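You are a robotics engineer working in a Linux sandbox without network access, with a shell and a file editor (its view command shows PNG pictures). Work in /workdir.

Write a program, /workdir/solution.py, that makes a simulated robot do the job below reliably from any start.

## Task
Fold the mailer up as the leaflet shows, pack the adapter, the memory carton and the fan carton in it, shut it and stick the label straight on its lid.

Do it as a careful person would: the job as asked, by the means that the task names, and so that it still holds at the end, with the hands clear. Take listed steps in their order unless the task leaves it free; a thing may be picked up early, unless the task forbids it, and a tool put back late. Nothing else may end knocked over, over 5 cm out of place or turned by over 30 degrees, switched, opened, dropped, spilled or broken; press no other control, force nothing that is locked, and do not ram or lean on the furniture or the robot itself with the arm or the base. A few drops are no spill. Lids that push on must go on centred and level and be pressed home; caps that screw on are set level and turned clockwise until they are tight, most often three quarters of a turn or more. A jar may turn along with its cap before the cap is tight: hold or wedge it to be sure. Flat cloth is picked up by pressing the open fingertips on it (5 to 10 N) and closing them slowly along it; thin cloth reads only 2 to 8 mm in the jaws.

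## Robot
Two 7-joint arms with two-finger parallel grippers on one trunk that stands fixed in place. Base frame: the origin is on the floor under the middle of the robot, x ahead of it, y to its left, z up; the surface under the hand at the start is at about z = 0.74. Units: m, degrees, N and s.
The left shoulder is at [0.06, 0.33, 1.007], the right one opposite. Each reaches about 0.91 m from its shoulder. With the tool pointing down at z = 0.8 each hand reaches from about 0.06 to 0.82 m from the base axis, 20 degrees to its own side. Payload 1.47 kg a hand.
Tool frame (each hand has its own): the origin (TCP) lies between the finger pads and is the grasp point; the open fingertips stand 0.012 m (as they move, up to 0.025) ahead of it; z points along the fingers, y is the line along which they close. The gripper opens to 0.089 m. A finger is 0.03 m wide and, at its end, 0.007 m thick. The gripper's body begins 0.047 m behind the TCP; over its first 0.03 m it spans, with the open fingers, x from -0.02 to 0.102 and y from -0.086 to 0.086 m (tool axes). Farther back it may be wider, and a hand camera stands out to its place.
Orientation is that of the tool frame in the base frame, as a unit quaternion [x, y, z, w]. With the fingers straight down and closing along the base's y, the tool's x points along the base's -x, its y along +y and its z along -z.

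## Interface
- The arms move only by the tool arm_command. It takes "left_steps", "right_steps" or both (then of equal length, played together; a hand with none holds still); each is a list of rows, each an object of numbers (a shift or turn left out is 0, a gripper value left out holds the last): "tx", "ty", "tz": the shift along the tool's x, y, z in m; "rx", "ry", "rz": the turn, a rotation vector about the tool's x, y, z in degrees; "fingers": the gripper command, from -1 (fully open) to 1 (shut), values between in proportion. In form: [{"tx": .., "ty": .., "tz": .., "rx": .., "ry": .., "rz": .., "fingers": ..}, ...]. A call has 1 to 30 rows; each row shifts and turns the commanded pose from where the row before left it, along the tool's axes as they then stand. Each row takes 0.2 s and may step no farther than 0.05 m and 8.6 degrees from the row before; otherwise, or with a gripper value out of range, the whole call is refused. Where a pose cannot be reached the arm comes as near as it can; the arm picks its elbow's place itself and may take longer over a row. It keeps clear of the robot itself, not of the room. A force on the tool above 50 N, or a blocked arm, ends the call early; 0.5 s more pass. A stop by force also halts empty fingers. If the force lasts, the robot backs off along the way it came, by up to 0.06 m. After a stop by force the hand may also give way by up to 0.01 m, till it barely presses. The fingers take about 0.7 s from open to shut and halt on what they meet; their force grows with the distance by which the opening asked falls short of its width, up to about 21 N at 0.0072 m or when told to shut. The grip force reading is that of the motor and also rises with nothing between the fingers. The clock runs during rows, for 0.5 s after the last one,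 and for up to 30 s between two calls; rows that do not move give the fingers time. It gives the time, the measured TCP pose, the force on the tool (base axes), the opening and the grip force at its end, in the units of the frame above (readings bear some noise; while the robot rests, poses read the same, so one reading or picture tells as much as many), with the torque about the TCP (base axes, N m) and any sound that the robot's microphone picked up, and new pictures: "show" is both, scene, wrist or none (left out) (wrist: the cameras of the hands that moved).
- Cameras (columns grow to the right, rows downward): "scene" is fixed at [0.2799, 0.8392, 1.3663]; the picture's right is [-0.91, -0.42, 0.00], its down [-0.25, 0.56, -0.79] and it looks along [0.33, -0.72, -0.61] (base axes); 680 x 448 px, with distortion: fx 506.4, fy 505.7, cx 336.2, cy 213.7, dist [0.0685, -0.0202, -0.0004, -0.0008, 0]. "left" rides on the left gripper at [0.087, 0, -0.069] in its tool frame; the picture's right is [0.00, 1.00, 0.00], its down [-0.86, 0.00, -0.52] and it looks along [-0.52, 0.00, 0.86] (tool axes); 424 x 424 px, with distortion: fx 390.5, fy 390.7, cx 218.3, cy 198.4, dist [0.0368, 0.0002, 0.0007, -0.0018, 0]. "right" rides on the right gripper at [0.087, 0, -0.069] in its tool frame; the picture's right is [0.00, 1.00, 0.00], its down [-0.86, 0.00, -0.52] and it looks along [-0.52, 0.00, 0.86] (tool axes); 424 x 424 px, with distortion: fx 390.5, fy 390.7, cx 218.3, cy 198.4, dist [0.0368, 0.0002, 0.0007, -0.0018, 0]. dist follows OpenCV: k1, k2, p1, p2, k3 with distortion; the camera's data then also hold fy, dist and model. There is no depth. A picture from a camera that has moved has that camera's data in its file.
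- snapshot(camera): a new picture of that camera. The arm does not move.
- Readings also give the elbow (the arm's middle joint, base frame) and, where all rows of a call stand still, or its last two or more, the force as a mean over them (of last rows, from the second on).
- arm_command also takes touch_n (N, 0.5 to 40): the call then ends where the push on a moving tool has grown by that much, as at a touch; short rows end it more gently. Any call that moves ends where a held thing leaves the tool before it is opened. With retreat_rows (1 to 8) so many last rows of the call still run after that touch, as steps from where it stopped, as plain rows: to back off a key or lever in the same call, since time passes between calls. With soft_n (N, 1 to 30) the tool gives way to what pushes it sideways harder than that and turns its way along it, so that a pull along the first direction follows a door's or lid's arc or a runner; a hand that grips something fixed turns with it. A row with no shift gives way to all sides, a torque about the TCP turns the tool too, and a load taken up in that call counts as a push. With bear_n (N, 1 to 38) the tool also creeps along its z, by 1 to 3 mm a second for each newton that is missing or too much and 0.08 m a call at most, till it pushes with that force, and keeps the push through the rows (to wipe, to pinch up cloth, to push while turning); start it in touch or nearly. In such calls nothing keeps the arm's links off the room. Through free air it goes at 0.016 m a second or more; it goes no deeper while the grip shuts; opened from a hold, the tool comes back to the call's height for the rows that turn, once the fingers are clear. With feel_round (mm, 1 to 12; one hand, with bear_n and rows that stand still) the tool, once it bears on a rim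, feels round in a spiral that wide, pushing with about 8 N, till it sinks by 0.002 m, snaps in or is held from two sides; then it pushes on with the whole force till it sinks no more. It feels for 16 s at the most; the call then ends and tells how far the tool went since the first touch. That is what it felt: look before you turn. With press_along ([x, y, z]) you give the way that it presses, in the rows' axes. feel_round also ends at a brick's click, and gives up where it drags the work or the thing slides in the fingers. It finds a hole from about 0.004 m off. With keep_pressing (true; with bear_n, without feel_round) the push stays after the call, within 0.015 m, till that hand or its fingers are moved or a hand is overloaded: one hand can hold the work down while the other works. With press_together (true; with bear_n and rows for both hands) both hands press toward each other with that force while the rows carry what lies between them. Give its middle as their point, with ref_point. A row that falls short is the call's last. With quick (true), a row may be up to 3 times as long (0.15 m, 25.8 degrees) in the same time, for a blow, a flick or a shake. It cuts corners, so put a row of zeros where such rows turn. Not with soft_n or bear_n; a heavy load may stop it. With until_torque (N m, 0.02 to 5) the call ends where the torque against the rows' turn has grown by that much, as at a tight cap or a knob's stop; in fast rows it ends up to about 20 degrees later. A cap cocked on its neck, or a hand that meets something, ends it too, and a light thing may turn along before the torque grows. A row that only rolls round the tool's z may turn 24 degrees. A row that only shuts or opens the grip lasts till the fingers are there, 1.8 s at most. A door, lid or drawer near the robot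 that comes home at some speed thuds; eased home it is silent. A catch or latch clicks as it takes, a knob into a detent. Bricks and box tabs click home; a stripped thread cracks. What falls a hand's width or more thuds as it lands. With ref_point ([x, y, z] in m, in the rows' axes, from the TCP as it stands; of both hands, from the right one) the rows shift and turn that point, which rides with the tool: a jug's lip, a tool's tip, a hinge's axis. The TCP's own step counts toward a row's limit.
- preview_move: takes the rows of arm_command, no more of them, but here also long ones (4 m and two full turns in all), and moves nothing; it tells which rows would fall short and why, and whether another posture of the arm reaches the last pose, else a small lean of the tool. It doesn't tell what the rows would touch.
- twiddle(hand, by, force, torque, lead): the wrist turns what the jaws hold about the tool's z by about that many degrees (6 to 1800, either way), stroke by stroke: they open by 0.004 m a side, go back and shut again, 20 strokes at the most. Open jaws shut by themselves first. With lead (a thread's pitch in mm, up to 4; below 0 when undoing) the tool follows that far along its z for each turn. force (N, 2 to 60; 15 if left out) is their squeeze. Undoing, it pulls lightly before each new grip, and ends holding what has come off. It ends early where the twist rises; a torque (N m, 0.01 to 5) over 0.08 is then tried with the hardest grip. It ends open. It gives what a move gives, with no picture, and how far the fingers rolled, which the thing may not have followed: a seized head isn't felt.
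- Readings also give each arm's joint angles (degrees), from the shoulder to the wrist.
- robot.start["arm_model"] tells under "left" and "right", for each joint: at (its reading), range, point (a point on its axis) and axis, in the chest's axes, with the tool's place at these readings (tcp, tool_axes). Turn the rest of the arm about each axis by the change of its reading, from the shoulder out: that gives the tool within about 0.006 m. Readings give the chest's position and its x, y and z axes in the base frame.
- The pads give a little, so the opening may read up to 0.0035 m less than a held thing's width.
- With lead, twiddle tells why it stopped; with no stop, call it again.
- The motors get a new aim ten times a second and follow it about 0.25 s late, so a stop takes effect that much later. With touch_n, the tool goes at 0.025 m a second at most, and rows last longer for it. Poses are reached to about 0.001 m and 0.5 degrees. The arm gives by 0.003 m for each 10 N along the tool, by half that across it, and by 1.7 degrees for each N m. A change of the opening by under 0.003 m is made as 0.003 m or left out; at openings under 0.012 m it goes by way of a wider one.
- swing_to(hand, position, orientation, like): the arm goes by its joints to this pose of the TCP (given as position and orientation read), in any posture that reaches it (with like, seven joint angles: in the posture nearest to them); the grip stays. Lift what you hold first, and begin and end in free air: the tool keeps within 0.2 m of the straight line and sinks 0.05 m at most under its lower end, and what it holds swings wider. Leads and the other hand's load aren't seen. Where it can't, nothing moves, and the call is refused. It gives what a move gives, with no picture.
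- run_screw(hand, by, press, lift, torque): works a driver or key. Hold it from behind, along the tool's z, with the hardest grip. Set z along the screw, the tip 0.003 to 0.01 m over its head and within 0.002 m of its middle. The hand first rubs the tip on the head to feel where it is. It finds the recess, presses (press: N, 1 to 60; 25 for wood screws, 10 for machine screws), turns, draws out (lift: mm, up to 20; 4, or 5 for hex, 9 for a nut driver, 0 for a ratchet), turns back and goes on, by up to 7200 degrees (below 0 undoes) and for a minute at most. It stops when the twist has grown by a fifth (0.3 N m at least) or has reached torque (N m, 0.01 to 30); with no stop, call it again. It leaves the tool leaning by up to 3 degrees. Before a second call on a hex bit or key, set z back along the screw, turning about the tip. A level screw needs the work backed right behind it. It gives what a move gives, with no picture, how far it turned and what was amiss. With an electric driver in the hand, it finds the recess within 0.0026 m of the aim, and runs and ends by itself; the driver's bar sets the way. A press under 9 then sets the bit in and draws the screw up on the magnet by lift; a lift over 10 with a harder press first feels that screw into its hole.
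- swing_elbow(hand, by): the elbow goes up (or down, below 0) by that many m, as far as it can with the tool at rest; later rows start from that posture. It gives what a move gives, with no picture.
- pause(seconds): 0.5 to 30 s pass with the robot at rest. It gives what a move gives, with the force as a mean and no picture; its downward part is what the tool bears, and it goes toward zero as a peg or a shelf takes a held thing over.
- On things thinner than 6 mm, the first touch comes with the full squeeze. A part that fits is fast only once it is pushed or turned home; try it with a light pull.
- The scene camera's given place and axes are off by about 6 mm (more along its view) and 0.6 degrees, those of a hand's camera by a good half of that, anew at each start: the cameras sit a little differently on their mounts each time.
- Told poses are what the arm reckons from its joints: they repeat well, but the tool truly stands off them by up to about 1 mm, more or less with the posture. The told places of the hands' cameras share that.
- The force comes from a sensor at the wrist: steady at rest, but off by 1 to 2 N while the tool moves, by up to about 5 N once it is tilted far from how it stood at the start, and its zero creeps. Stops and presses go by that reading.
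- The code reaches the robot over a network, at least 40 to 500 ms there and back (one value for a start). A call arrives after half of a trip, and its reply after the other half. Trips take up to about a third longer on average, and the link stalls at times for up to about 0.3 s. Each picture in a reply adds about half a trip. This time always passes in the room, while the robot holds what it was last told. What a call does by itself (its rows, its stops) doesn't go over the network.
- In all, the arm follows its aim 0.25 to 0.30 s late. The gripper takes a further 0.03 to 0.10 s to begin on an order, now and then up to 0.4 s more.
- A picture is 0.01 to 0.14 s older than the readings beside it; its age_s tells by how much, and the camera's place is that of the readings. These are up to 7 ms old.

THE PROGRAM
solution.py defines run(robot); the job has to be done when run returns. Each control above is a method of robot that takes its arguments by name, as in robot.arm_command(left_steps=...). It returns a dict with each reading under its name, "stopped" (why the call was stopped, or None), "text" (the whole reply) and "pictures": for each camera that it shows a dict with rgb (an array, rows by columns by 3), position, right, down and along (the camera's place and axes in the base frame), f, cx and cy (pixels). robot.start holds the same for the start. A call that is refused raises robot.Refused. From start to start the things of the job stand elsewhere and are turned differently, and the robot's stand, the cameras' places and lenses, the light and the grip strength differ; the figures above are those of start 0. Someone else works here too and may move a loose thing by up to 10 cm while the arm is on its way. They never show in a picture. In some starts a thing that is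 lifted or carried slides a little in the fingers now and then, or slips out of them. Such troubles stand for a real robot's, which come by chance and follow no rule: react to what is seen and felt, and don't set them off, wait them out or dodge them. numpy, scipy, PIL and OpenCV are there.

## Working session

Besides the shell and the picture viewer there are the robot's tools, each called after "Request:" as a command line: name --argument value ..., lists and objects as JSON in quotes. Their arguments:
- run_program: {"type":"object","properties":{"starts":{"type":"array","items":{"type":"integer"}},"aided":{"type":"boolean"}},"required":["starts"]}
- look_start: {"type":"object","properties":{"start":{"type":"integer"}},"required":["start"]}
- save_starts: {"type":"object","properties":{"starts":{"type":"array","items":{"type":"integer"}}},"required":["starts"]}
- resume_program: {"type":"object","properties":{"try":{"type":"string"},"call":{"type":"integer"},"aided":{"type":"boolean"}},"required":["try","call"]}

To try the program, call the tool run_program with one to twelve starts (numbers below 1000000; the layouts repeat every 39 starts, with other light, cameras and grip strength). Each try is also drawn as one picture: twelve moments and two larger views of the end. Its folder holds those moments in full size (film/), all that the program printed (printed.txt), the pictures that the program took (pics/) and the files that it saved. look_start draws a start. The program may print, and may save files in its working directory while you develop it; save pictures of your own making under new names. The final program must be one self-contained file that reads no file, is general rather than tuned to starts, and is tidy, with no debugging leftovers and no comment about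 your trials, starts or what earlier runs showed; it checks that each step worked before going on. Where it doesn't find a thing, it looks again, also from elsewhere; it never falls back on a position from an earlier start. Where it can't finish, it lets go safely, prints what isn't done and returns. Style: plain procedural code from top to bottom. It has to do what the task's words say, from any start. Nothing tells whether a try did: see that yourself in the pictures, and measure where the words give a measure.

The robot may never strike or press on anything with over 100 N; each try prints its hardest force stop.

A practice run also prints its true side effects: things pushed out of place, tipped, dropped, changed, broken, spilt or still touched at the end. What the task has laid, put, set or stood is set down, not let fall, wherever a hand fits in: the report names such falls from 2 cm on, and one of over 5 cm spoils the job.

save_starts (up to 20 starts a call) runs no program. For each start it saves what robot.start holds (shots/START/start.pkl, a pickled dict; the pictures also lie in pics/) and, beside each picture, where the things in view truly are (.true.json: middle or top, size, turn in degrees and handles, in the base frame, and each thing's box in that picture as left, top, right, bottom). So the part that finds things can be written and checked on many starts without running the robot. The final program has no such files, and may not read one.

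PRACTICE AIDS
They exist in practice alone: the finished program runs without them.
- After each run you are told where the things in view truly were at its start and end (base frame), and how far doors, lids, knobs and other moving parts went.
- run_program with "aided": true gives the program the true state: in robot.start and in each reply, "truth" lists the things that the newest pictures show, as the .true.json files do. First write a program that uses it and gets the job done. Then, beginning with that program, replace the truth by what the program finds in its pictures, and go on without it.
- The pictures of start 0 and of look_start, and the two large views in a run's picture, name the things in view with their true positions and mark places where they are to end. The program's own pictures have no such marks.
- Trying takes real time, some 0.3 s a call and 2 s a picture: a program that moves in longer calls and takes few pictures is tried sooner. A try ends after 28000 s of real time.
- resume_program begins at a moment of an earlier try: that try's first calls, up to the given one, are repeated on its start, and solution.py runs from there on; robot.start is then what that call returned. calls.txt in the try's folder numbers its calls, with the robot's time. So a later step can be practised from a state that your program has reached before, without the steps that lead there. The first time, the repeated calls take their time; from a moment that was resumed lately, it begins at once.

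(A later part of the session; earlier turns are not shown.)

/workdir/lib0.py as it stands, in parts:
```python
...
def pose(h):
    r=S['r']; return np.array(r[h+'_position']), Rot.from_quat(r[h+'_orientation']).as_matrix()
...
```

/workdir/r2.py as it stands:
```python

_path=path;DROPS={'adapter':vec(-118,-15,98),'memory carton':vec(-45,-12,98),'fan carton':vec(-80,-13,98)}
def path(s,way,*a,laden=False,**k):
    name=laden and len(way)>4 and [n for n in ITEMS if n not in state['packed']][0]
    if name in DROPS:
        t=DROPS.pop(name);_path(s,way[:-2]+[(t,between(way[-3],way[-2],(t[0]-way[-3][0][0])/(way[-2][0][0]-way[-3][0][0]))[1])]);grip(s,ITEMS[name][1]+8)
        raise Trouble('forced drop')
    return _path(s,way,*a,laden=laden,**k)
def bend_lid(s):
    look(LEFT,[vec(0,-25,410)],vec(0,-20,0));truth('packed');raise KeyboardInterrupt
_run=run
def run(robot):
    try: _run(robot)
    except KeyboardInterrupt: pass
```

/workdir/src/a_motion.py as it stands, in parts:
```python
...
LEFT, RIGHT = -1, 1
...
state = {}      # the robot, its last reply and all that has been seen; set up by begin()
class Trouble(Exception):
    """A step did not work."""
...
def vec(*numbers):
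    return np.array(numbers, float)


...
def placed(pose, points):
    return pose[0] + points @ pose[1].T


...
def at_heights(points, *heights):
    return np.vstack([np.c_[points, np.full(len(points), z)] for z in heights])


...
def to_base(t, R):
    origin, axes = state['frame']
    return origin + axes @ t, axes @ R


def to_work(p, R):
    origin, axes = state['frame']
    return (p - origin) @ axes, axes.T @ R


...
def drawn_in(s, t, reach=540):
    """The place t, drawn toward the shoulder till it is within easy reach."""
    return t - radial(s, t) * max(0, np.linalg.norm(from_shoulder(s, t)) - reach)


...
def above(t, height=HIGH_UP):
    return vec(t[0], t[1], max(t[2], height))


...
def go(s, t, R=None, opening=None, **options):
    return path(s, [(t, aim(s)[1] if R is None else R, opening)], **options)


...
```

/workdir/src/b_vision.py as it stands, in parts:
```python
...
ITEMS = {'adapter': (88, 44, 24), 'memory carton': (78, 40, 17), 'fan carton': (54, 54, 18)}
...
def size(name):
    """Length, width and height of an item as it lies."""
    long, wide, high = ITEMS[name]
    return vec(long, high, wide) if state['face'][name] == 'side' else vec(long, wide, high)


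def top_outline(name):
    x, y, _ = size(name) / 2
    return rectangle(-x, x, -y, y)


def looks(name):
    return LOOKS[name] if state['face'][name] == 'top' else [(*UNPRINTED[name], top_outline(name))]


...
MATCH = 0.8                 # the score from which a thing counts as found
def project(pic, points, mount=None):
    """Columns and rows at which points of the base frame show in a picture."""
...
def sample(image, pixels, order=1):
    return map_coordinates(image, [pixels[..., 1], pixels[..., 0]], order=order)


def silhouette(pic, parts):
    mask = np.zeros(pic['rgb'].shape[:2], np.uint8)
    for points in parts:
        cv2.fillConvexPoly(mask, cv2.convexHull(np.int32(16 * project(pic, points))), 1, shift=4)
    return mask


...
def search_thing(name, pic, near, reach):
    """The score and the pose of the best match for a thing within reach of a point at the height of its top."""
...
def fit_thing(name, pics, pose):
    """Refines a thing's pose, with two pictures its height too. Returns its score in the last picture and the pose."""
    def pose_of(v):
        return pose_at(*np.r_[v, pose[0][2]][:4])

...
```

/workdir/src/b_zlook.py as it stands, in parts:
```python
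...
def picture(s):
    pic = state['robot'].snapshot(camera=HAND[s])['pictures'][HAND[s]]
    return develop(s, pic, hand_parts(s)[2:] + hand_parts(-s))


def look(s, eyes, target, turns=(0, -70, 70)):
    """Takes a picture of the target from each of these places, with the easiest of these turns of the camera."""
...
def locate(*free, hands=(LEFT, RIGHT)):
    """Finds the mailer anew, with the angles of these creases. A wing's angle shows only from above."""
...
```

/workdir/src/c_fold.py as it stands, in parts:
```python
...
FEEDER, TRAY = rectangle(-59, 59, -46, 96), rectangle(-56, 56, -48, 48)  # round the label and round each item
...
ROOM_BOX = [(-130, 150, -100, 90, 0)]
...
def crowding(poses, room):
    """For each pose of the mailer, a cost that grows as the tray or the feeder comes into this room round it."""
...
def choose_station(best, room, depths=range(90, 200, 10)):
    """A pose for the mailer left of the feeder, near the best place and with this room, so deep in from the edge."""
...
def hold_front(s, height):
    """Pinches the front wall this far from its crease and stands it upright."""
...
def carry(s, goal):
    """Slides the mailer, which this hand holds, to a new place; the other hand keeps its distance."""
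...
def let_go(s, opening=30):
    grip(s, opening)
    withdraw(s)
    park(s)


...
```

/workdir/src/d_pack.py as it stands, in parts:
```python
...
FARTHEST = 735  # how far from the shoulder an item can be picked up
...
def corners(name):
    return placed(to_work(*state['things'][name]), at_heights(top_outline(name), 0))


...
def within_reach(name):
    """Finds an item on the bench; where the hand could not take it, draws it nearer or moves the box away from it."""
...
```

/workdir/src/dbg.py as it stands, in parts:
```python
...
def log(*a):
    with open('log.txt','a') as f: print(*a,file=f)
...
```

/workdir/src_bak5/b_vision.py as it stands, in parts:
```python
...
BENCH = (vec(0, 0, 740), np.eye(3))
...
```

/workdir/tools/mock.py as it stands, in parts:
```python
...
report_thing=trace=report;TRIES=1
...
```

View /tmp/a.png

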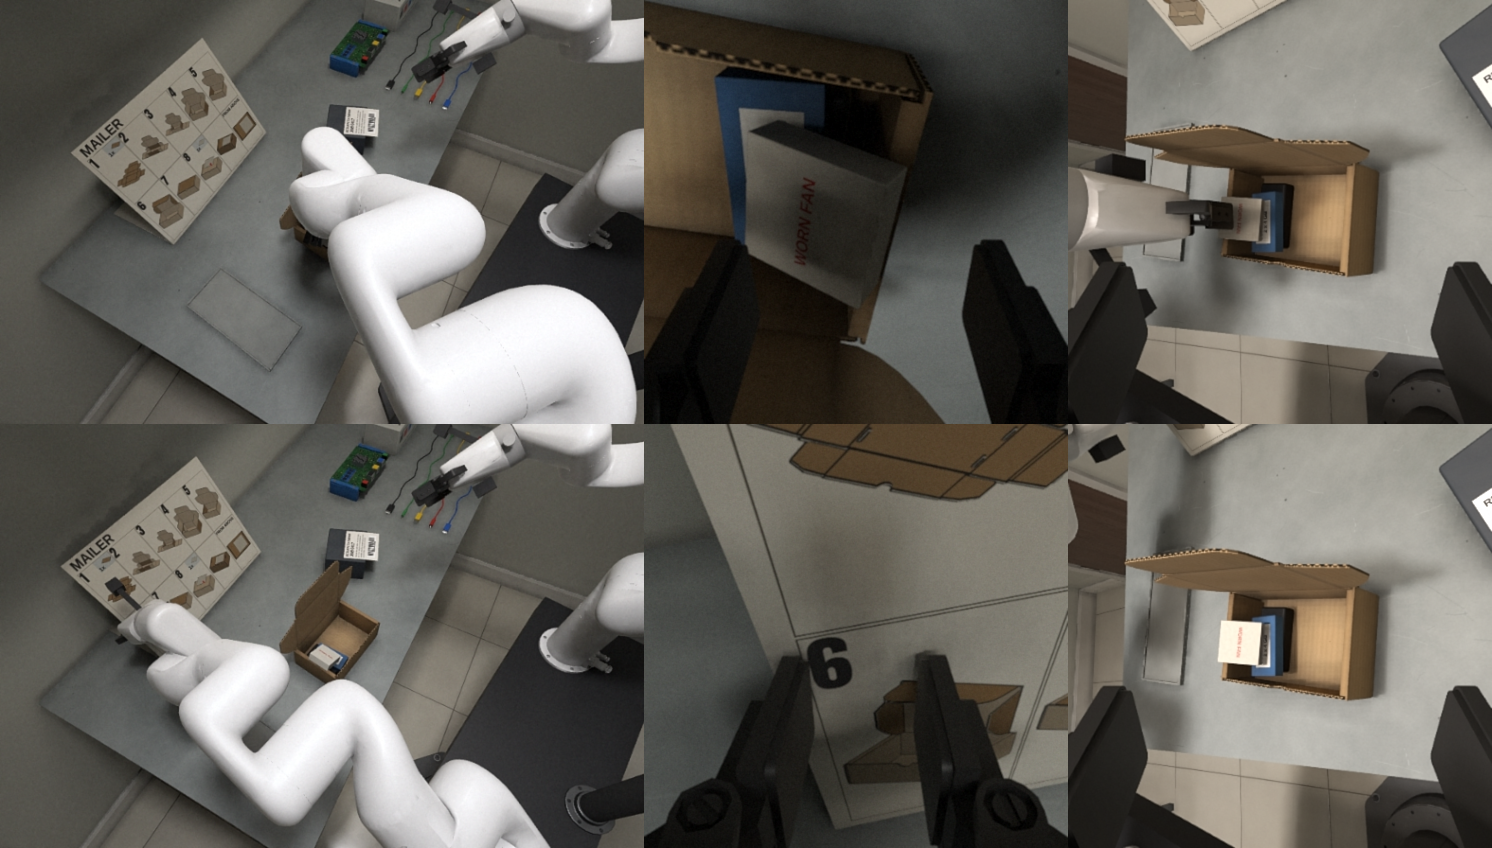

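```bash
cd /workdir && ./ed <<'E'
@b_z
def look_round(s, name, spot):
=>
def may_lie_at(name, pose):
    """Whether a thing can lie here: not under the mailer, and if it has tumbled, not beyond where it was picked up."""
    x, y, _ = to_work(*pose)[0]
    beyond = state['face'][name] != 'top' and y > max(0, to_work(*state['lifted'][name])[0][1]) + 60
    return not beyond and (abs(x) > 90 or abs(y) > 60)


def look_round(s, name, spot):
@b_z
    if score < 0.55 or (abs(to_work(*pose)[0][:2]) < (90, 60)).all():
=>
    if score < 0.55 or not may_lie_at(name, pose):
@d_
    state['lifted'].add(name)
=>
    state['lifted'][name] = pose
@g_
        lifted=set(), packed=[], labelled=False)
=>
        lifted={},                          # where each item was last picked up
        packed=[], labelled=False)
@d_
    enter(LEFT, [(t - 8 * out + 25 * Z, R), (t, R), (t + pull, R)], 34, above(drawn_in(LEFT, t, 680)))
=>
    enter(LEFT, [(t - 8 * out + 25 * Z, R), (t, R), (t + pull, R)], 34, above(drawn_in(LEFT, t, 680)), step=12)
@a_
def enter(s, way, opening, via=None):
=>
def enter(s, way, opening, via=None, step=45):
@a_
    go(s, *way[0][:2], opening, step=45)
=>
    go(s, *way[0][:2], opening, step=step)
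E
grep -n "lifted" src/*.py tools/mock.py; sed -i "s/^    if RESUME: \(.*\)$/    if RESUME: \1;state['lifted']=state['lifted'] if isinstance(state['lifted'],dict) else {}/" src/dbg.py; tail -2 src/dbg.py
sed -i "s/DROPS={.*}/DROPS={'memory carton':vec(-122,-15,98),'fan carton':vec(-116,-15,98)}/" r2.py; ./final /tmp/x.py; ./mk r2.py 108_start164 344
```

```text
src/b_vision.py:52:    """The faces of a thing that may be up: one that has been lifted may have tumbled."""
src/b_vision.py:53:    return ('top', 'bottom', 'side') if name in state['lifted'] else ('top',)
src/b_zlook.py:109:    beyond = state['face'][name] != 'top' and y > max(0, to_work(*state['lifted'][name])[0][1]) + 60
src/d_pack.py:118:    state['lifted'][name] = pose
src/d_pack.py:147:    pose = in_box(name) if name in state['lifted'] else None
src/g_run.py:14:        lifted={},                          # where each item was last picked up
    state['aim']={s:measured(s) for s in HAND};DBG['aided']='truth' in robot.start
    if RESUME: state['robot'].n=RESUME[0];state.update(pickle.loads(RESUME[1]));state['lifted']=state['lifted'] if isinstance(state['lifted'],dict) else {}
unused {'_', 'run'} undefined set()
1581 lines; long: [] blank []
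```

Request:
resume_program --try "108_start164" --call 344

```text
start 164: the program ran to its end; ended at 1062 s after 439 calls; force stops 0; side effects: none; picture: runs/110_start164/film.png
truly, at the start (base frame, m): mailer middle [0.554, 0.133, 0.741], turned -71.0 degrees; adapter middle [0.607, 0.432, 0.758], turned -88.0 degrees; mailer inside top [0.558, 0.134, 0.743], turned -71.0 degrees; memory carton middle [0.531, 0.429, 0.754], turned -88.0 degrees; fan carton middle [0.45, 0.425, 0.755], turned -88.0 degrees; label middle [0.732, -0.088, 0.815], turned -85.0 degrees; grey work tray middle [0.525, 0.428, 0.744], turned -88.0 degrees; mailer left inner wall middle [0.493, 0.317, 0.741], turned to 0.0 degrees (shut 90.0, open 0.0); mailer right front ear middle [0.507, -0.005, 0.741], turned to -0.0 degrees (shut 90.0, open 0.0); mailer left wall top middle [0.504, 0.285, 0.741], turned to 0.0 degrees (shut 90.0, open 0.0); mailer front wall middle [0.469, 0.105, 0.741], turned to 0.0 degrees (shut 90.0, open 0.0); mailer left outer wall middle [0.515, 0.252, 0.741], turned to -0.0 degrees (shut 90.0, open 0.0); mailer right outer wall middle [0.594, 0.015, 0.741], turned to -0.0 degrees (shut 90.0, open 0.0); mailer right wall top middle [0.605, -0.018, 0.741], turned to 0.0 degrees (shut 90.0, open 0.0); mailer left front ear middle [0.433, 0.215, 0.741], turned to -0.0 degrees (shut 90.0, open 0.0); mailer left back ear middle [0.602, 0.272, 0.741], turned to 0.0 degrees (shut 90.0, open 0.0)
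truly, at the end (base frame, m): mailer middle [0.532, -0.034, 0.741], turned -88.0 degrees; adapter middle [0.531, 0.014, 0.755], turned -179.0 degrees; mailer inside top [0.536, -0.034, 0.743], turned -88.0 degrees; memory carton middle [0.486, 0.175, 0.76], turned -166.0 degrees; fan carton middle [0.45, 0.425, 0.755], turned -88.0 degrees; label middle [0.732, -0.088, 0.815], turned -85.0 degrees; mailer left lid wing middle [0.586, 0.073, 0.863], turned to 0.9 degrees (shut 90.0, open 0.0); mailer right lid wing middle [0.593, -0.138, 0.863], turned to 0.0 degrees (shut 90.0, open 0.0); mailer tuck flap middle [0.589, -0.032, 0.947], turned to 0.9 degrees (shut 90.0, open 0.0); mailer left wall top middle [0.528, 0.056, 0.805], turned to 87.3 degrees (shut 90.0, open 0.0); mailer right wall top middle [0.535, -0.124, 0.805], turned to 89.6 degrees (shut 90.0, open 0.0); mailer lid middle [0.59, -0.032, 0.862], turned to -0.3 degrees (shut 90.0, open 0.0); mailer left outer wall middle [0.528, 0.059, 0.773], turned to 89.6 degrees (shut 90.0, open 0.0); mailer left front ear middle [0.496, 0.055, 0.772], turned to 89.5 degrees (shut 90.0, open 0.0); mailer left inner wall middle [0.529, 0.052, 0.774], turned to 92.1 degrees (shut 90.0, open 0.0); mailer left back ear middle [0.561, 0.057, 0.771], turned to 89.5 degrees (shut 90.0, open 0.0)
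truly, parts that move: mailer left inner wall turns from 90 (shut) to 0 (open) degrees: 0 at the start, 0 to 104.8 on the way, 92.1 at the end; mailer right front ear turns from 90 (shut) to 0 (open) degrees: -0 at the start, -1.5 to 156.5 on the way, 89.5 at the end; mailer left wall top turns from 90 (shut) to 0 (open) degrees: 0 at the start, 0 to 98.9 on the way, 87.3 at the end; mailer front wall turns from 90 (shut) to 0 (open) degrees: 0 at the start, 0 to 125.3 on the way, 89.9 at the end; mailer left outer wall turns from 90 (shut) to 0 (open) degrees: -0 at the start, -0 to 90 on the way, 89.6 at the end; mailer right outer wall turns from 90 (shut) to 0 (open) degrees: -0 at the start, -0.9 to 90.4 on the way, 89.6 at the end; mailer right wall top turns from 90 (shut) to 0 (open) degrees: 0 at the start, -0.1 to 99 on the way, 89.6 at the end; mailer left front ear turns from 90 (shut) to 0 (open) degrees: -0 at the start, -1.4 to 158.8 on the way, 89.5 at the end
Stopped: the memory carton has moved. Not done: pack the memory carton; pack the fan carton; shut the lid; stick the label on.
```

```bash
cd /workdir && ./lg 70 110 | sed 's/ err.*//'; ls runs/110*/*.png
```

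```text
--- 110_start164
TROUBLE c364 forced drop pack bring path 0.8/-0.3/95
 # 1 trouble 
c379 box [519 44] -91.4 sh0.97 BW=89/ FW=91/ 
c386 memory carton 0.00 [75 -24 -4] -91
c386 memory carton bottom 0.00 [-49 3 29] 89
c386 memory carton side 0.00 [-40 -2 53] 89
c400 memory carton 0.00 [-112 -34 35] -90
c414 memory carton 0.00 [-111 -22 23] 90
c436 memory carton bottom 0.00 [-119 -34 36] 103
c450 memory carton bottom 0.00 [-119 -32 39] 105
c464 memory carton bottom 0.00 [-119 -33 36] 102
c474 memory carton side 1.00 [-130 -36 38] 106
c495 box [532 -35] -88.2 sh0.97 
c530 memory carton bottom 0.52 [-211 -39 36] -97
c540 memory carton bottom 0.00 [-200 -38 37] 102
c555 memory carton bottom 0.00 [-200 -37 39] 102
c574 memory carton side 1.00 [-211 -39 38] 103
pre 0.41 [0.6 0.4 0]
TROUBLE c578 the memory carton has moved pack bring 1.0/0.4/100 0.4/-0.2/97
 # 2 trouble 
c593 box [532 -35] -88.2 sh0.97 BW=89/ FW=91/ 
c600 memory carton 0.00 [-50 6 22] -107
c600 memory carton bottom 0.00 [-49 5 21] -91
c600 memory carton side 0.00 [-35 -1 51] 82
c639 memory carton bottom 0.50 [-212 -38 30] -97
c654 memory carton bottom 0.00 [-212 -38 36] 83
c673 memory carton side 1.00 [-212 -39 38] 103
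pre 0.40 [1.1 0.4 0]
TROUBLE c677 the memory carton has moved pack bring 0.3/-0.2/97
 # 3 trouble 
c692 box [532 -35] -88.3 sh0.97 BW=89/ FW=91/ 
c699 memory carton 0.00 [-50 5 24] -107
c699 memory carton bottom 0.00 [-49 4 24] 90
c699 memory carton side 0.00 [-40 -1 53] 89
c738 memory carton bottom 0.47 [-211 -39 26] -97
c753 memory carton bottom 0.38 [-212 -37 15] 83
c772 memory carton side 1.00 [-211 -38 38] 102
pre 0.47 [0.6 0.8 0]
TROUBLE c776 the memory carton has moved pack bring 0.5/-0.2/97
 # 4 trouble 
GAVE UP
runs/110_start164/film.png
runs/110_start164/s01_trouble.png
runs/110_start164/s02_trouble.png
runs/110_start164/s03_trouble.png
runs/110_start164/s04_trouble.png
```

```bash
cd /workdir && ./ed <<'E'
@d_
    score, now = fit_thing(name, [picture(LEFT)], pose) ...         raise Trouble(f'the {name} has moved')
=>
    if state['face'][name] == 'top':  # seen aslant, an unprinted face has no clear border
        score, now = fit_thing(name, [picture(LEFT)], pose)
        if score < 0.93: log('pre %.2f' % score, now[0] - pose[0])  #D
        if score < MATCH or np.linalg.norm(now[0] - pose[0]) > 5:
            raise Trouble(f'the {name} has moved')
E
./mk r2.py 108_start164 344
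```

```text
(no output)
```

Request:
resume_program --try "108_start164" --call 344

```text
start 164: the program ran to its end; ended at 940 s after 293 calls; force stops 0; side effects: post fan was dropped, not set down; fan carton was let fall 8 cm into its place; picture: runs/111_start164/film.png
truly, at the start (base frame, m): mailer middle [0.554, 0.133, 0.741], turned -71.0 degrees; adapter middle [0.607, 0.432, 0.758], turned -88.0 degrees; mailer inside top [0.558, 0.134, 0.743], turned -71.0 degrees; memory carton middle [0.531, 0.429, 0.754], turned -88.0 degrees; fan carton middle [0.45, 0.425, 0.755], turned -88.0 degrees; label middle [0.732, -0.088, 0.815], turned -85.0 degrees; grey work tray middle [0.525, 0.428, 0.744], turned -88.0 degrees; mailer left inner wall middle [0.493, 0.317, 0.741], turned to 0.0 degrees (shut 90.0, open 0.0); mailer right front ear middle [0.507, -0.005, 0.741], turned to -0.0 degrees (shut 90.0, open 0.0); mailer left wall top middle [0.504, 0.285, 0.741], turned to 0.0 degrees (shut 90.0, open 0.0); mailer front wall middle [0.469, 0.105, 0.741], turned to 0.0 degrees (shut 90.0, open 0.0); mailer left outer wall middle [0.515, 0.252, 0.741], turned to -0.0 degrees (shut 90.0, open 0.0); mailer right outer wall middle [0.594, 0.015, 0.741], turned to -0.0 degrees (shut 90.0, open 0.0); mailer right wall top middle [0.605, -0.018, 0.741], turned to 0.0 degrees (shut 90.0, open 0.0); mailer left front ear middle [0.433, 0.215, 0.741], turned to -0.0 degrees (shut 90.0, open 0.0); mailer left back ear middle [0.602, 0.272, 0.741], turned to 0.0 degrees (shut 90.0, open 0.0)
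truly, at the end (base frame, m): mailer middle [0.532, -0.033, 0.741], turned -88.0 degrees; adapter middle [0.531, 0.015, 0.755], turned -179.0 degrees; mailer inside top [0.536, -0.033, 0.743], turned -88.0 degrees; memory carton middle [0.532, -0.016, 0.763], turned -179.0 degrees; fan carton middle [0.453, 0.084, 0.767], turned -89.0 degrees; label middle [0.732, -0.088, 0.815], turned -85.0 degrees; mailer tuck flap middle [0.59, -0.032, 0.947], turned to 0.9 degrees (shut 90.0, open 0.0); mailer lid middle [0.59, -0.032, 0.862], turned to -0.5 degrees (shut 90.0, open 0.0); mailer left lid wing middle [0.586, 0.074, 0.863], turned to 0.9 degrees (shut 90.0, open 0.0); mailer right lid wing middle [0.593, -0.137, 0.863], turned to 0.0 degrees (shut 90.0, open 0.0); mailer left wall top middle [0.529, 0.057, 0.805], turned to 87.3 degrees (shut 90.0, open 0.0); mailer right wall top middle [0.534, -0.124, 0.805], turned to 89.6 degrees (shut 90.0, open 0.0); mailer front wall middle [0.473, -0.035, 0.773], turned to 90.0 degrees (shut 90.0, open 0.0); mailer left front ear middle [0.496, 0.056, 0.772], turned to 89.5 degrees (shut 90.0, open 0.0); mailer left inner wall middle [0.529, 0.053, 0.774], turned to 92.1 degrees (shut 90.0, open 0.0); mailer left outer wall middle [0.529, 0.06, 0.773], turned to 89.6 degrees (shut 90.0, open 0.0)
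truly, parts that move: mailer left inner wall turns from 90 (shut) to 0 (open) degrees: 0 at the start, 0 to 92.1 on the way, 92.1 at the end; mailer right front ear turns from 90 (shut) to 0 (open) degrees: -0 at the start, -0 to 89.5 on the way, 89.5 at the end; mailer left wall top turns from 90 (shut) to 0 (open) degrees: 0 at the start, 0 to 87.3 on the way, 87.3 at the end; mailer front wall turns from 90 (shut) to 0 (open) degrees: 0 at the start, 0 to 90.1 on the way, 90 at the end; mailer left outer wall turns from 90 (shut) to 0 (open) degrees: -0 at the start, -0 to 89.6 on the way, 89.6 at the end; mailer right outer wall turns from 90 (shut) to 0 (open) degrees: -0 at the start, -0 to 89.6 on the way, 89.6 at the end; mailer right wall top turns from 90 (shut) to 0 (open) degrees: 0 at the start, 0 to 89.6 on the way, 89.6 at the end; mailer left front ear turns from 90 (shut) to 0 (open) degrees: -0 at the start, -0 to 89.5 on the way, 89.5 at the end
```

```bash
cd /workdir && ./lg 70 111 | sed 's/ err.*//' | grep -v ' 0.00 '; ls runs/111*/*.png
```

```text
--- 111_start164
TROUBLE c364 forced drop pack bring path 0.7/-0.3/95
 # 1 trouble 
c379 box [519 44] -91.4 sh0.96 BW=89/ FW=91/ 
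c462 memory carton side 1.00 [-128 -37 37] 103
c483 box [532 -34] -88.6 sh0.96 
c537 memory carton bottom 0.54 [-209 -44 35] 120
c556 memory carton side 1.00 [-209 -42 39] 101
c579 box [532 -34] -88.5 sh0.96 
c586 memory carton bottom 0.70 [-18 2 30] -107
c586 memory carton side 1.00 [-18 1 41] 92
== pack c586 0.3/0.4/100 0.8/0.0/97
TROUBLE c607 forced drop pack bring path 0.6/-0.2/97
 # 2 trouble 
c622 box [532 -34] -88.4 sh0.96 BW=89/ FW=91/ 
c629 fan carton bottom 0.37 [-54 -25 34] 107
c629 fan carton side 1.00 [-48 6 30] -115
== pack c629
 # 3 packed 
runs/111_start164/film.png
runs/111_start164/s01_trouble.png
runs/111_start164/s02_trouble.png
runs/111_start164/s03_packed.png
```

```bash
cd /workdir && ./ed <<'E'
@b_v
    """The faces of a thing that may be up: one ... else ('top',)
=>
    """The faces of a thing that may be up, the likeliest first: one that has been lifted may have tumbled."""
    if name not in state['lifted']:
        return ['top']
    return sorted(('top', 'bottom', 'side'), key=lambda face: face != state['face'][name])
@b_v
    def matches(v, look, gap):
=>
    def matches(v, look, gap, average=np.mean):
@b_v
        return np.array([np.subtract(*sample(pic[channel], project(pic, points)).mean(2)) for pic in pics]) / step
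=>
        return average([np.subtract(*sample(pic[channel], project(pic, points))) for pic in pics], 2) / step
@b_v
    # Of two rectangles one side ... pose_of(v)


def unclaimed
=>
    if len(looks(name)) == 1:  # a single rectangle has to show all round
        return min(1, matches(v, *looks(name), 3, np.median)[-1].min()), pose_of(v)
    sides = np.sort(np.hstack([matches(v, look, 3)[-1] for look in looks(name)]))
    return np.clip(sides[1:], -1, 1).mean(), pose_of(v)  # one side may be lost in shadow


def unclaimed
@b_z
def find_thing(name):
=>
def is_inside(pose):
    return (abs(to_work(*pose)[0]) < (70, 45, 60)).all()


def look_inside(name):
    """Looks for an item in the box, on its floor or on another item. Returns whether it is there."""
    pics = look(LEFT, [vec(-70, -25, 410), vec(30, -25, 410)], vec(0, -20, 0))
    top = state['frame'][0] + (FLOOR + size(name)[2]) * Z
    guesses = [search_thing(name, unclaimed(pics[1], name), top + raised * Z, 70)[1] for raised in (0, 20)]
    score, pose = max((fit_thing(name, pics, guess) for guess in guesses), key=lambda fit: fit[0])
    report_thing(name, score, pose, pics[1], 1)  #D
    found = score > MATCH and is_inside(pose) and pose[0][2] > top[2] - 10
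    if found:
        state['things'][name] = pose
    return found


def find_thing(name):
@b_z
        top = BENCH[0][2] + (FEEDER
=>
        if name in state['lifted'] and look_inside(name):
            return state['things'][name]
        top = BENCH[0][2] + (FEEDER
@b_v
TRAY_HEIGHT, FEEDER_HEIGHT = 6, 75
=>
FLOOR, TRAY_HEIGHT, FEEDER_HEIGHT = 3, 6, 75    # how far the box's floor, the tray and the label lie above the bench
@d_
FLOOR = 3       # the height of the box's floor
FARTHEST
=>
FARTHEST
@d_
def in_box(name): ... def bring_ways
=>
def bring_ways
@d_
    """Finds an item on the bench; where the hand could not take it, draws it nearer or moves the box away from it."""
=>
    """Finds an item; where the hand could not take it from the bench, draws it nearer or moves the box away."""
@d_
< (175, 135)).all():
=>
< (175, 135)).all() and not is_inside(pose):
@d_
    pose = in_box(name) if name ...         half = size
=>
    pose = within_reach(name)
    hemmed_in = is_inside(pose) and (abs(corners(name)[:, 0]).max() > 62 or abs(to_work(*pose)[1][0, 0]) > 0.4)
    if not hemmed_in:
        half = size
@d_
        if not in_box(name):
=>
        if not look_inside(name):
E
grep -n "in_box" tools/mock.py src/*.py; ./final /tmp/x.py; sed -n '/^def fit_thing/,/^def unclaimed/p' src/b_vision.py;  ./mk r2.py 108_start164 344
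```

```text
tools/mock.py:98:stub('fit_thing',lambda n,pics,pose:(1 if not inside('in_box') or np.linalg.norm(to_work(*pose)[0])<90 else 0,pose))
unused {'_', 'run'} undefined set()
1587 lines; long: [] blank []
def fit_thing(name, pics, pose):
    """Refines a thing's pose, with two pictures its height too. Returns its score in the last picture and the pose."""
    def pose_of(v):
        return pose_at(*np.r_[v, pose[0][2]][:4])

    def matches(v, look, gap, average=np.mean):
        channel, step, outline = look
        points = placed(pose_of(v), probes(outline, gap))
        return average([np.subtract(*sample(pic[channel], project(pic, points))) for pic in pics], 2) / step

    def cost(v, gaps):
        return -sum(np.arcsinh(2 * matches(v, looks(name)[0], gap)).sum() for gap in gaps)

    v = np.r_[pose[0][:2], yaw_of(pose[1]), pose[0][2]][:3 + (len(pics) > 1)]
    for gaps in ((2, 4), (0.7, 1.5)):
        options = {'initial_simplex': v + 2 * np.eye(len(v) + 1, len(v), -1), 'xatol': 0.05, 'fatol': 0.01}
        v = minimize(cost, v, args=(gaps,), method='Nelder-Mead', options=options).x
    if name in ITEMS and not colour_fits(name, pics[-1], pose_of(v)):
        return 0, pose_of(v)
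    if len(looks(name)) == 1:  # a single rectangle has to show all round
        return min(1, matches(v, *looks(name), 3, np.median)[-1].min()), pose_of(v)
    sides = np.sort(np.hstack([matches(v, look, 3)[-1] for look in looks(name)]))
    return np.clip(sides[1:], -1, 1).mean(), pose_of(v)  # one side may be lost in shadow


def unclaimed(pic, name):
```

Request:
resume_program --try "108_start164" --call 344

```text
start 164: the program ran to its end; ended at 942 s after 287 calls; force stops 0; side effects: post tray was pushed out of place; post fan was dropped, not set down; fan carton was let fall 9 cm into its place; picture: runs/112_start164/film.png
truly, at the start (base frame, m): mailer middle [0.554, 0.133, 0.741], turned -71.0 degrees; adapter middle [0.607, 0.432, 0.758], turned -88.0 degrees; mailer inside top [0.558, 0.134, 0.743], turned -71.0 degrees; memory carton middle [0.531, 0.429, 0.754], turned -88.0 degrees; fan carton middle [0.45, 0.425, 0.755], turned -88.0 degrees; label middle [0.732, -0.088, 0.815], turned -85.0 degrees; grey work tray middle [0.525, 0.428, 0.744], turned -88.0 degrees; mailer left inner wall middle [0.493, 0.317, 0.741], turned to 0.0 degrees (shut 90.0, open 0.0); mailer right front ear middle [0.507, -0.005, 0.741], turned to -0.0 degrees (shut 90.0, open 0.0); mailer left wall top middle [0.504, 0.285, 0.741], turned to 0.0 degrees (shut 90.0, open 0.0); mailer front wall middle [0.469, 0.105, 0.741], turned to 0.0 degrees (shut 90.0, open 0.0); mailer left outer wall middle [0.515, 0.252, 0.741], turned to -0.0 degrees (shut 90.0, open 0.0); mailer right outer wall middle [0.594, 0.015, 0.741], turned to -0.0 degrees (shut 90.0, open 0.0); mailer right wall top middle [0.605, -0.018, 0.741], turned to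 0.0 degrees (shut 90.0, open 0.0); mailer left front ear middle [0.433, 0.215, 0.741], turned to -0.0 degrees (shut 90.0, open 0.0); mailer left back ear middle [0.602, 0.272, 0.741], turned to 0.0 degrees (shut 90.0, open 0.0)
truly, at the end (base frame, m): mailer middle [0.543, 0.344, 0.741], turned -92.0 degrees; adapter middle [0.545, 0.393, 0.755], turned 178.0 degrees; mailer inside top [0.547, 0.344, 0.743], turned -92.0 degrees; memory carton middle [0.543, 0.351, 0.751], turned -2.0 degrees; fan carton middle [0.513, 0.467, 0.749], turned -2.0 degrees; label middle [0.732, -0.088, 0.815], turned -85.0 degrees; mailer tuck flap middle [0.6, 0.343, 0.947], turned to 0.9 degrees (shut 90.0, open 0.0); mailer lid middle [0.601, 0.343, 0.862], turned to -0.3 degrees (shut 90.0, open 0.0); mailer right lid wing middle [0.598, 0.237, 0.863], turned to 0.0 degrees (shut 90.0, open 0.0); mailer left lid wing middle [0.603, 0.448, 0.863], turned to 0.9 degrees (shut 90.0, open 0.0); mailer right wall top middle [0.54, 0.254, 0.805], turned to 89.6 degrees (shut 90.0, open 0.0); mailer left wall top middle [0.545, 0.435, 0.805], turned to 87.3 degrees (shut 90.0, open 0.0); mailer front wall middle [0.484, 0.346, 0.773], turned to 90.1 degrees (shut 90.0, open 0.0); mailer right inner wall middle [0.54, 0.258, 0.774], turned to 89.8 degrees (shut 90.0, open 0.0); mailer right outer wall middle [0.54, 0.251, 0.773], turned to 89.6 degrees (shut 90.0, open 0.0); mailer back wall middle [0.601, 0.343, 0.773], turned to 90.5 degrees (shut 90.0, open 0.0)
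truly, parts that move: mailer left inner wall turns from 90 (shut) to 0 (open) degrees: 0 at the start, 0 to 92.1 on the way, 92.1 at the end; mailer right front ear turns from 90 (shut) to 0 (open) degrees: -0 at the start, -0 to 89.5 on the way, 89.5 at the end; mailer left wall top turns from 90 (shut) to 0 (open) degrees: 0 at the start, 0 to 87.3 on the way, 87.3 at the end; mailer front wall turns from 90 (shut) to 0 (open) degrees: 0 at the start, 0 to 90.1 on the way, 90.1 at the end; mailer left outer wall turns from 90 (shut) to 0 (open) degrees: -0 at the start, -0 to 89.6 on the way, 89.6 at the end; mailer right outer wall turns from 90 (shut) to 0 (open) degrees: -0 at the start, -0 to 89.6 on the way, 89.6 at the end; mailer right wall top turns from 90 (shut) to 0 (open) degrees: 0 at the start, 0 to 89.6 on the way, 89.6 at the end; mailer left front ear turns from 90 (shut) to 0 (open) degrees: -0 at the start, -0 to 89.5 on the way, 89.5 at the end
```

```bash
cd /workdir && ./lg 70 112 | sed 's/ err.*//' | grep -v ' 0.00 '; ls runs/112*/*.png
```

```text
--- 112_start164
TROUBLE c364 forced drop pack bring path 0.8/-0.3/94
 # 1 trouble 
c379 box [519 44] -91.3 sh0.93 BW=89/ FW=91/ 
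c429 box [537 -44] -91.5 sh0.96 
c471 box [537 -44] -91.5 sh0.96 
c478 memory carton 1.00 [-7 0 19] 90
== pack c478 0.2/0.3/100 0.6/-0.1/96
TROUBLE c499 forced drop pack bring path 0.6/-0.0/96
 # 2 trouble 
c514 box [537 -44] -91.5 sh0.97 BW=89/ FW=91/ 
c532 fan carton 0.46 [-283 -231 25] 127
c546 fan carton 0.72 [-142 367 70] -172
c572 fan carton bottom -0.10 [-58 6 9] 180
c583 fan carton bottom 0.21 [-297 -218 23] 169
c593 fan carton bottom 1.00 [-168 -34 18] 94
c616 box [543 344] -91.5 sh0.90 
c623 fan carton bottom 1.00 [-40 5 18] 89
== pack c623 0.4/0.4/100
 # 3 packed 
runs/112_start164/film.png
runs/112_start164/s01_trouble.png
runs/112_start164/s02_trouble.png
runs/112_start164/s03_packed.png
```

```bash
cd /workdir && ./ed <<'E'
@b_v
    others = [placed(pose, core) for other, pose in state['things'].items() if other != name]
    return {**pic, 'clear': pic['clear'] * (1 - silhouette(pic, others))}
=>
    others = [pose for other, pose in state['things'].items() if other != name]
    others += [to_base(*pose) for pose in state['packed'].values()]
    return {**pic, 'clear': pic['clear'] * (1 - silhouette(pic, [placed(pose, core) for pose in others]))}
@c_
                      for name, pose in state['things'].items() if name not in state['packed']])
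=>
                      for name, pose in state['things'].items()])
@d_
def corners(name):
    return placed(to_work(*state['things'][name]), at_heights(top_outline(name), 0))
=>
def corners(name, pose):
    return placed(pose, at_heights(top_outline(name), 0))
@d_
def within_reach(name):
=>
def make_way(pose):
    """Slides the box sideways, away from an item."""
    away = -np.sign(to_work(*pose)[0][0])
    goals = [to_base(away * by * X, np.eye(3)) for by in range(20, 101, 10)]
    hold_front(RIGHT, 43)
    carry(RIGHT, goals[np.argmin(crowding(goals, ROOM_BOX))])
    let_go(RIGHT)
    locate()


def within_reach(name):
@d_
            hold_front(RIGHT, 43)
            carry(RIGHT, choose_station(state['frame'][0][:2], ROOM_BOX))
            let_go(RIGHT)
            locate()
=>
            make_way(pose)
@d_
    edge = max([-72] + [corners(other)[:, 0].max() for other in state['packed']]) ...     if not hemmed_in:
=>
    edge = max([-72] + [corners(*other)[:, 0].max() for other in state['packed'].items()])
    last = len(state['packed']) == len(ITEMS) - 1
    pose = within_reach(name)
    if not (is_inside(pose) and hemmed_in(name, to_work(*pose))):
@d_
        if corners(name)[:, 1].min() < -53:
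=>
        if corners(name, to_work(*state['things'][name]))[:, 1].min() < -53:
@d_
    state['packed'].append(name)
=>
    state['packed'][name] = to_work(*state['things'].pop(name))
@d_
def packing_order():
=>
def hemmed_in(name, pose):
    """Whether an item in the box lies too near a side wall, or too much turned, for the fingers to take it again."""
    return abs(corners(name, pose)[:, 0]).max() > 62 or abs(pose[1][0, 0]) > 0.4


def packing_order():
@g_
        packed=[], labelled=False)
=>
        packed={},                          # the pose of each packed item, in the work frame
        labelled=False)
@g_
# the pose of each thing's top, as last seen
=>
# the pose of each loose thing's top, as last seen
E
cat >> src/dbg.py <<'E'
    if isinstance(state['packed'],list): state['packed']={n:to_work(*state['things'].pop(n)) for n in state['packed']}
E
sed -i "s/inside('in_box')/inside('look_inside')/" tools/mock.py; grep -n "packed\|lifted" tools/mock.py src/*.py | cut -c1-170; ./final /tmp/x.py;  ./mk r2.py 108_start164 344
```

```text
src/b_vision.py:52:    """The faces of a thing that may be up, the likeliest first: one that has been lifted may have tumbled."""
src/b_vision.py:53:    if name not in state['lifted']:
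src/b_vision.py:300:    others += [to_base(*pose) for pose in state['packed'].values()]
src/b_zlook.py:109:    beyond = state['face'][name] != 'top' and y > max(0, to_work(*state['lifted'][name])[0][1]) + 60
src/b_zlook.py:153:        if name in state['lifted'] and look_inside(name):
src/d_pack.py:110:    state['lifted'][name] = pose
src/d_pack.py:142:    edge = max([-72] + [corners(*other)[:, 0].max() for other in state['packed'].items()])
src/d_pack.py:143:    last = len(state['packed']) == len(ITEMS) - 1
src/d_pack.py:159:    state['packed'][name] = to_work(*state['things'].pop(name))
src/dbg.py:64:    if RESUME: state['robot'].n=RESUME[0];state.update(pickle.loads(RESUME[1]));state['lifted']=state['lifted'] if isinstance(state['lifted'],dict) else {}
src/dbg.py:65:    if isinstance(state['packed'],list): state['packed']={n:to_work(*state['things'].pop(n)) for n in state['packed']}
src/g_run.py:14:        lifted={},                          # where each item was last picked up
src/g_run.py:15:        packed={},                          # the pose of each packed item, in the work frame
src/g_run.py:78:        print('The mailer is folded, packed, shut and labelled.')
unused {'run', '_'} undefined set()
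1600 lines; long: [] blank []
```

Request:
resume_program --try "108_start164" --call 344

```text
start 164: the program crashed; ended at 575 s after 0 calls; force stops 0; side effects: none; picture: runs/113_start164/film.png
truly, at the start (base frame, m): mailer middle [0.554, 0.133, 0.741], turned -71.0 degrees; adapter middle [0.607, 0.432, 0.758], turned -88.0 degrees; mailer inside top [0.558, 0.134, 0.743], turned -71.0 degrees; memory carton middle [0.531, 0.429, 0.754], turned -88.0 degrees; fan carton middle [0.45, 0.425, 0.755], turned -88.0 degrees; label middle [0.732, -0.088, 0.815], turned -85.0 degrees; grey work tray middle [0.525, 0.428, 0.744], turned -88.0 degrees; mailer left inner wall middle [0.493, 0.317, 0.741], turned to 0.0 degrees (shut 90.0, open 0.0); mailer right front ear middle [0.507, -0.005, 0.741], turned to -0.0 degrees (shut 90.0, open 0.0); mailer left wall top middle [0.504, 0.285, 0.741], turned to 0.0 degrees (shut 90.0, open 0.0); mailer front wall middle [0.469, 0.105, 0.741], turned to 0.0 degrees (shut 90.0, open 0.0); mailer left outer wall middle [0.515, 0.252, 0.741], turned to -0.0 degrees (shut 90.0, open 0.0); mailer right outer wall middle [0.594, 0.015, 0.741], turned to -0.0 degrees (shut 90.0, open 0.0); mailer right wall top middle [0.605, -0.018, 0.741], turned to 0.0 degrees (shut 90.0, open 0.0); mailer left front ear middle [0.433, 0.215, 0.741], turned to -0.0 degrees (shut 90.0, open 0.0); mailer left back ear middle [0.602, 0.272, 0.741], turned to 0.0 degrees (shut 90.0, open 0.0)
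truly, at the end (base frame, m): mailer middle [0.518, 0.045, 0.741], turned -91.0 degrees; adapter middle [0.52, 0.094, 0.755], turned 178.0 degrees; mailer inside top [0.522, 0.045, 0.743], turned -91.0 degrees; memory carton middle [0.531, 0.429, 0.754], turned -88.0 degrees; fan carton middle [0.45, 0.425, 0.755], turned -88.0 degrees; label middle [0.732, -0.088, 0.815], turned -85.0 degrees; mailer tuck flap middle [0.576, 0.044, 0.947], turned to 0.9 degrees (shut 90.0, open 0.0); mailer lid middle [0.577, 0.044, 0.862], turned to -0.3 degrees (shut 90.0, open 0.0); mailer left lid wing middle [0.578, 0.15, 0.863], turned to 0.9 degrees (shut 90.0, open 0.0); mailer right lid wing middle [0.575, -0.061, 0.863], turned to 0.0 degrees (shut 90.0, open 0.0); mailer left wall top middle [0.52, 0.136, 0.805], turned to 87.3 degrees (shut 90.0, open 0.0); mailer right wall top middle [0.517, -0.045, 0.805], turned to 89.6 degrees (shut 90.0, open 0.0); mailer front wall middle [0.459, 0.046, 0.773], turned to 90.0 degrees (shut 90.0, open 0.0); mailer left inner wall middle [0.52, 0.132, 0.774], turned to 92.1 degrees (shut 90.0, open 0.0); mailer back wall middle [0.577, 0.044, 0.773], turned to 90.5 degrees (shut 90.0, open 0.0); mailer left outer wall middle [0.52, 0.139, 0.773], turned to 89.6 degrees (shut 90.0, open 0.0)
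truly, parts that move: mailer left inner wall turns from 90 (shut) to 0 (open) degrees: 0 at the start, 0 to 92.1 on the way, 92.1 at the end; mailer right front ear turns from 90 (shut) to 0 (open) degrees: -0 at the start, -0 to -0 on the way, -0 at the end; mailer left wall top turns from 90 (shut) to 0 (open) degrees: 0 at the start, 0 to 87.3 on the way, 87.3 at the end; mailer front wall turns from 90 (shut) to 0 (open) degrees: 0 at the start, 0 to 90 on the way, 90 at the end; mailer left outer wall turns from 90 (shut) to 0 (open) degrees: -0 at the start, -0 to 89.6 on the way, 89.6 at the end; mailer right outer wall turns from 90 (shut) to 0 (open) degrees: -0 at the start, -0 to -0 on the way, -0 at the end; mailer right wall top turns from 90 (shut) to 0 (open) degrees: 0 at the start, 0 to 89.6 on the way, 89.6 at the end; mailer left front ear turns from 90 (shut) to 0 (open) degrees: -0 at the start, -0 to -0 on the way, -0 at the end
Traceback (most recent call last):
  File "solution.py", line 1702, in run
    try: _run(robot)
         ~~~~^^^^^^^
  File "solution.py", line 1675, in run
    for name in packing_order():
                ~~~~~~~~~~~~~^^
  File "solution.py", line 1382, in packing_order
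    return list(reversed(ITEMS) if distance_out(state['things']['adapter']) > FARTHEST else ITEMS)
                                                ~~~~~~~~~~~~~~~^^^^^^^^^^^
KeyError: 'adapter'
```

```bash
cd /workdir && ./lg 70 113 | sed 's/ err.*//' | grep -v ' 0.00 '; ls runs/113*/*.png
```

```text
--- 113_start164
runs/113_start164/film.png
cat: /workdir/runs/113_start164/log.txt: No such file or directory
```

```bash
cd /workdir && echo "def packing_order(): return list(ITEMS)" >> r2.py; ./mk r2.py 108_start164 344
```

```text
(no output)
```

Request:
resume_program --try "108_start164" --call 344

```text
start 164: the program ran to its end; ended at 969 s after 315 calls; force stops 0; side effects: none; picture: runs/114_start164/film.png
truly, at the start (base frame, m): mailer middle [0.554, 0.133, 0.741], turned -71.0 degrees; adapter middle [0.607, 0.432, 0.758], turned -88.0 degrees; mailer inside top [0.558, 0.134, 0.743], turned -71.0 degrees; memory carton middle [0.531, 0.429, 0.754], turned -88.0 degrees; fan carton middle [0.45, 0.425, 0.755], turned -88.0 degrees; label middle [0.732, -0.088, 0.815], turned -85.0 degrees; grey work tray middle [0.525, 0.428, 0.744], turned -88.0 degrees; mailer left inner wall middle [0.493, 0.317, 0.741], turned to 0.0 degrees (shut 90.0, open 0.0); mailer right front ear middle [0.507, -0.005, 0.741], turned to -0.0 degrees (shut 90.0, open 0.0); mailer left wall top middle [0.504, 0.285, 0.741], turned to 0.0 degrees (shut 90.0, open 0.0); mailer front wall middle [0.469, 0.105, 0.741], turned to 0.0 degrees (shut 90.0, open 0.0); mailer left outer wall middle [0.515, 0.252, 0.741], turned to -0.0 degrees (shut 90.0, open 0.0); mailer right outer wall middle [0.594, 0.015, 0.741], turned to -0.0 degrees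 (shut 90.0, open 0.0); mailer right wall top middle [0.605, -0.018, 0.741], turned to 0.0 degrees (shut 90.0, open 0.0); mailer left front ear middle [0.433, 0.215, 0.741], turned to -0.0 degrees (shut 90.0, open 0.0); mailer left back ear middle [0.602, 0.272, 0.741], turned to 0.0 degrees (shut 90.0, open 0.0)
truly, at the end (base frame, m): mailer middle [0.516, -0.096, 0.741], turned -92.0 degrees; adapter middle [0.518, -0.048, 0.755], turned 178.0 degrees; mailer inside top [0.52, -0.096, 0.743], turned -92.0 degrees; memory carton middle [0.517, -0.091, 0.751], turned -2.0 degrees; fan carton middle [0.514, -0.138, 0.752], turned 178.0 degrees; label middle [0.732, -0.088, 0.815], turned -85.0 degrees; mailer tuck flap middle [0.573, -0.098, 0.947], turned to 0.9 degrees (shut 90.0, open 0.0); mailer lid middle [0.574, -0.098, 0.862], turned to -0.4 degrees (shut 90.0, open 0.0); mailer left lid wing middle [0.576, 0.007, 0.863], turned to 0.9 degrees (shut 90.0, open 0.0); mailer right lid wing middle [0.571, -0.203, 0.863], turned to 0.0 degrees (shut 90.0, open 0.0); mailer left wall top middle [0.518, -0.006, 0.805], turned to 87.3 degrees (shut 90.0, open 0.0); mailer right wall top middle [0.513, -0.186, 0.805], turned to 89.7 degrees (shut 90.0, open 0.0); mailer front wall middle [0.457, -0.095, 0.773], turned to 89.9 degrees (shut 90.0, open 0.0); mailer left front ear middle [0.485, -0.005, 0.772], turned to 89.5 degrees (shut 90.0, open 0.0); mailer left inner wall middle [0.518, -0.01, 0.774], turned to 92.1 degrees (shut 90.0, open 0.0); mailer left outer wall middle [0.518, -0.003, 0.773], turned to 89.6 degrees (shut 90.0, open 0.0)
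truly, parts that move: mailer left inner wall turns from 90 (shut) to 0 (open) degrees: 0 at the start, 0 to 92.1 on the way, 92.1 at the end; mailer right front ear turns from 90 (shut) to 0 (open) degrees: -0 at the start, -0 to 89.5 on the way, 89.5 at the end; mailer left wall top turns from 90 (shut) to 0 (open) degrees: 0 at the start, 0 to 87.3 on the way, 87.3 at the end; mailer front wall turns from 90 (shut) to 0 (open) degrees: 0 at the start, 0 to 90.1 on the way, 89.9 at the end; mailer left outer wall turns from 90 (shut) to 0 (open) degrees: -0 at the start, -0 to 89.6 on the way, 89.6 at the end; mailer right outer wall turns from 90 (shut) to 0 (open) degrees: -0 at the start, -0 to 89.6 on the way, 89.6 at the end; mailer right wall top turns from 90 (shut) to 0 (open) degrees: 0 at the start, 0 to 89.7 on the way, 89.7 at the end; mailer left front ear turns from 90 (shut) to 0 (open) degrees: -0 at the start, -0 to 89.5 on the way, 89.5 at the end
```

```bash
cd /workdir && ./lg 70 114 | sed 's/ err.*//' | grep -v ' 0.00 '; ls runs/114*/*.png
```

```text
--- 114_start164
TROUBLE c364 forced drop pack bring path 0.9/-0.3/94
 # 1 trouble 
c379 box [519 44] -91.4 sh0.93 BW=89/ FW=91/ 
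c421 box [517 -45] -91.6 sh0.96 
set [13.9 0.7 10.4] [14.3 0 7.6] 39.7 9.7
c463 box [517 -46] -91.6 sh0.96 
c470 memory carton 1.00 [-6 1 21] 90
== pack c470 0.6/0.6/99 0.4/-0.0/95
TROUBLE c491 forced drop pack bring path 0.6/-0.1/94
 # 2 trouble 
c506 box [517 -45] -91.6 sh0.96 BW=89/ FW=91/ 
c524 fan carton 0.55 [-321 -197 26] -99
c548 fan carton 0.60 [-161 -38 18] 103
c574 fan carton bottom 0.31 [-289 -196 29] 167
c584 fan carton bottom 1.00 [-161 -37 19] 103
c605 box [515 -95] -92.1 sh0.95 
c623 fan carton bottom 1.00 [-211 -39 17] 103
c644 box [516 -97] -91.9 sh0.96 
c651 fan carton bottom 1.00 [41 -1 22] 90
== pack c651 0.8/0.4/100 0.6/0.0/96
 # 3 packed 
runs/114_start164/film.png
runs/114_start164/s01_trouble.png
runs/114_start164/s02_trouble.png
runs/114_start164/s03_packed.png
```

```bash
cd /workdir && cp -r src src_bak6 && ./mk r1.py && cat mockall | head -5; timeout 570 ./mockall | sort | uniq -c | sort -rn | cut -c1-200 | head -50
```

```text
#!/bin/bash
cd /workdir; export OMP_NUM_THREADS=1 OPENBLAS_NUM_THREADS=1
python3 tools/mock.py "$@" $(seq 0 19) > /tmp/m1.txt 2>&1 & python3 tools/mock.py "$@" $(seq 20 38) > /tmp/m2.txt 2>&1; wait; cat /tmp/m1.txt /tmp/m2.txt | sed "s/Trouble('a place is out of reach')/REACH/;s/'//g;s/:[0-9]\{3,4\}\([],]\)/\1/g" | grep -v '^The mailer'| sed 's/hold ([-0-9, ]*) [0-6]\.. *$//' | awk 'NF>1'
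      1 7 rake
      1 4 fold_ears1:9.3 survey:arms=21 command:arms=21 command:hand/feeder=5 command:sv1=16
      1 38 command:hand/feeder=9
      1 37 command:ik-1=0
      1 34 fold_ears1:6.9
      1 32 command:hand/item=11
      1 31 fold_ears-1:6.6
      1 3 rake look_round-1:7.8 rake-1:10.3 rake
      1 28 fold_ears-1:6.9 command:arm/feeder=7 command:hand/feeder=-2
      1 27 fold_ears1:7.1
      1 26 command:hand/feeder=2
      1 25 fold_ears1:7.1
      1 24 command:hand/item=9
      1 22 command:hand/feeder=3
      1 20 command:hand/feeder=10
      1 17 look_round-1:8.4 look_round-1:8.4 survey:arms=-5 command:arms=-5
      1 16 survey-1:7.2 survey-1:7.3 rake
      1 15 locate-1:6.3 hold_front1:8.7 command.enter:sv1=13
      1 13 locate-1:6.8 fold_ears1:7.3
      1 12 fold_ears1:7.6
      1 11 fold_ears1:7.8
      1 10 command:hand/item=11
      1 1 command:hand/feeder=5
      1 0 fold_ears1:8.0
```

```bash
cd /workdir && ./final && grep -nE "#D|DBG|log\(|pickle|open\(|truth|start [0-9]" solution.py
```

```text
unused {'_', 'run'} undefined set()
1600 lines; long: [] blank []
506:    logs = np.log(cv2.GaussianBlur(np.float32(pic['rgb']), (0, 0), 0.7) + 4)
```

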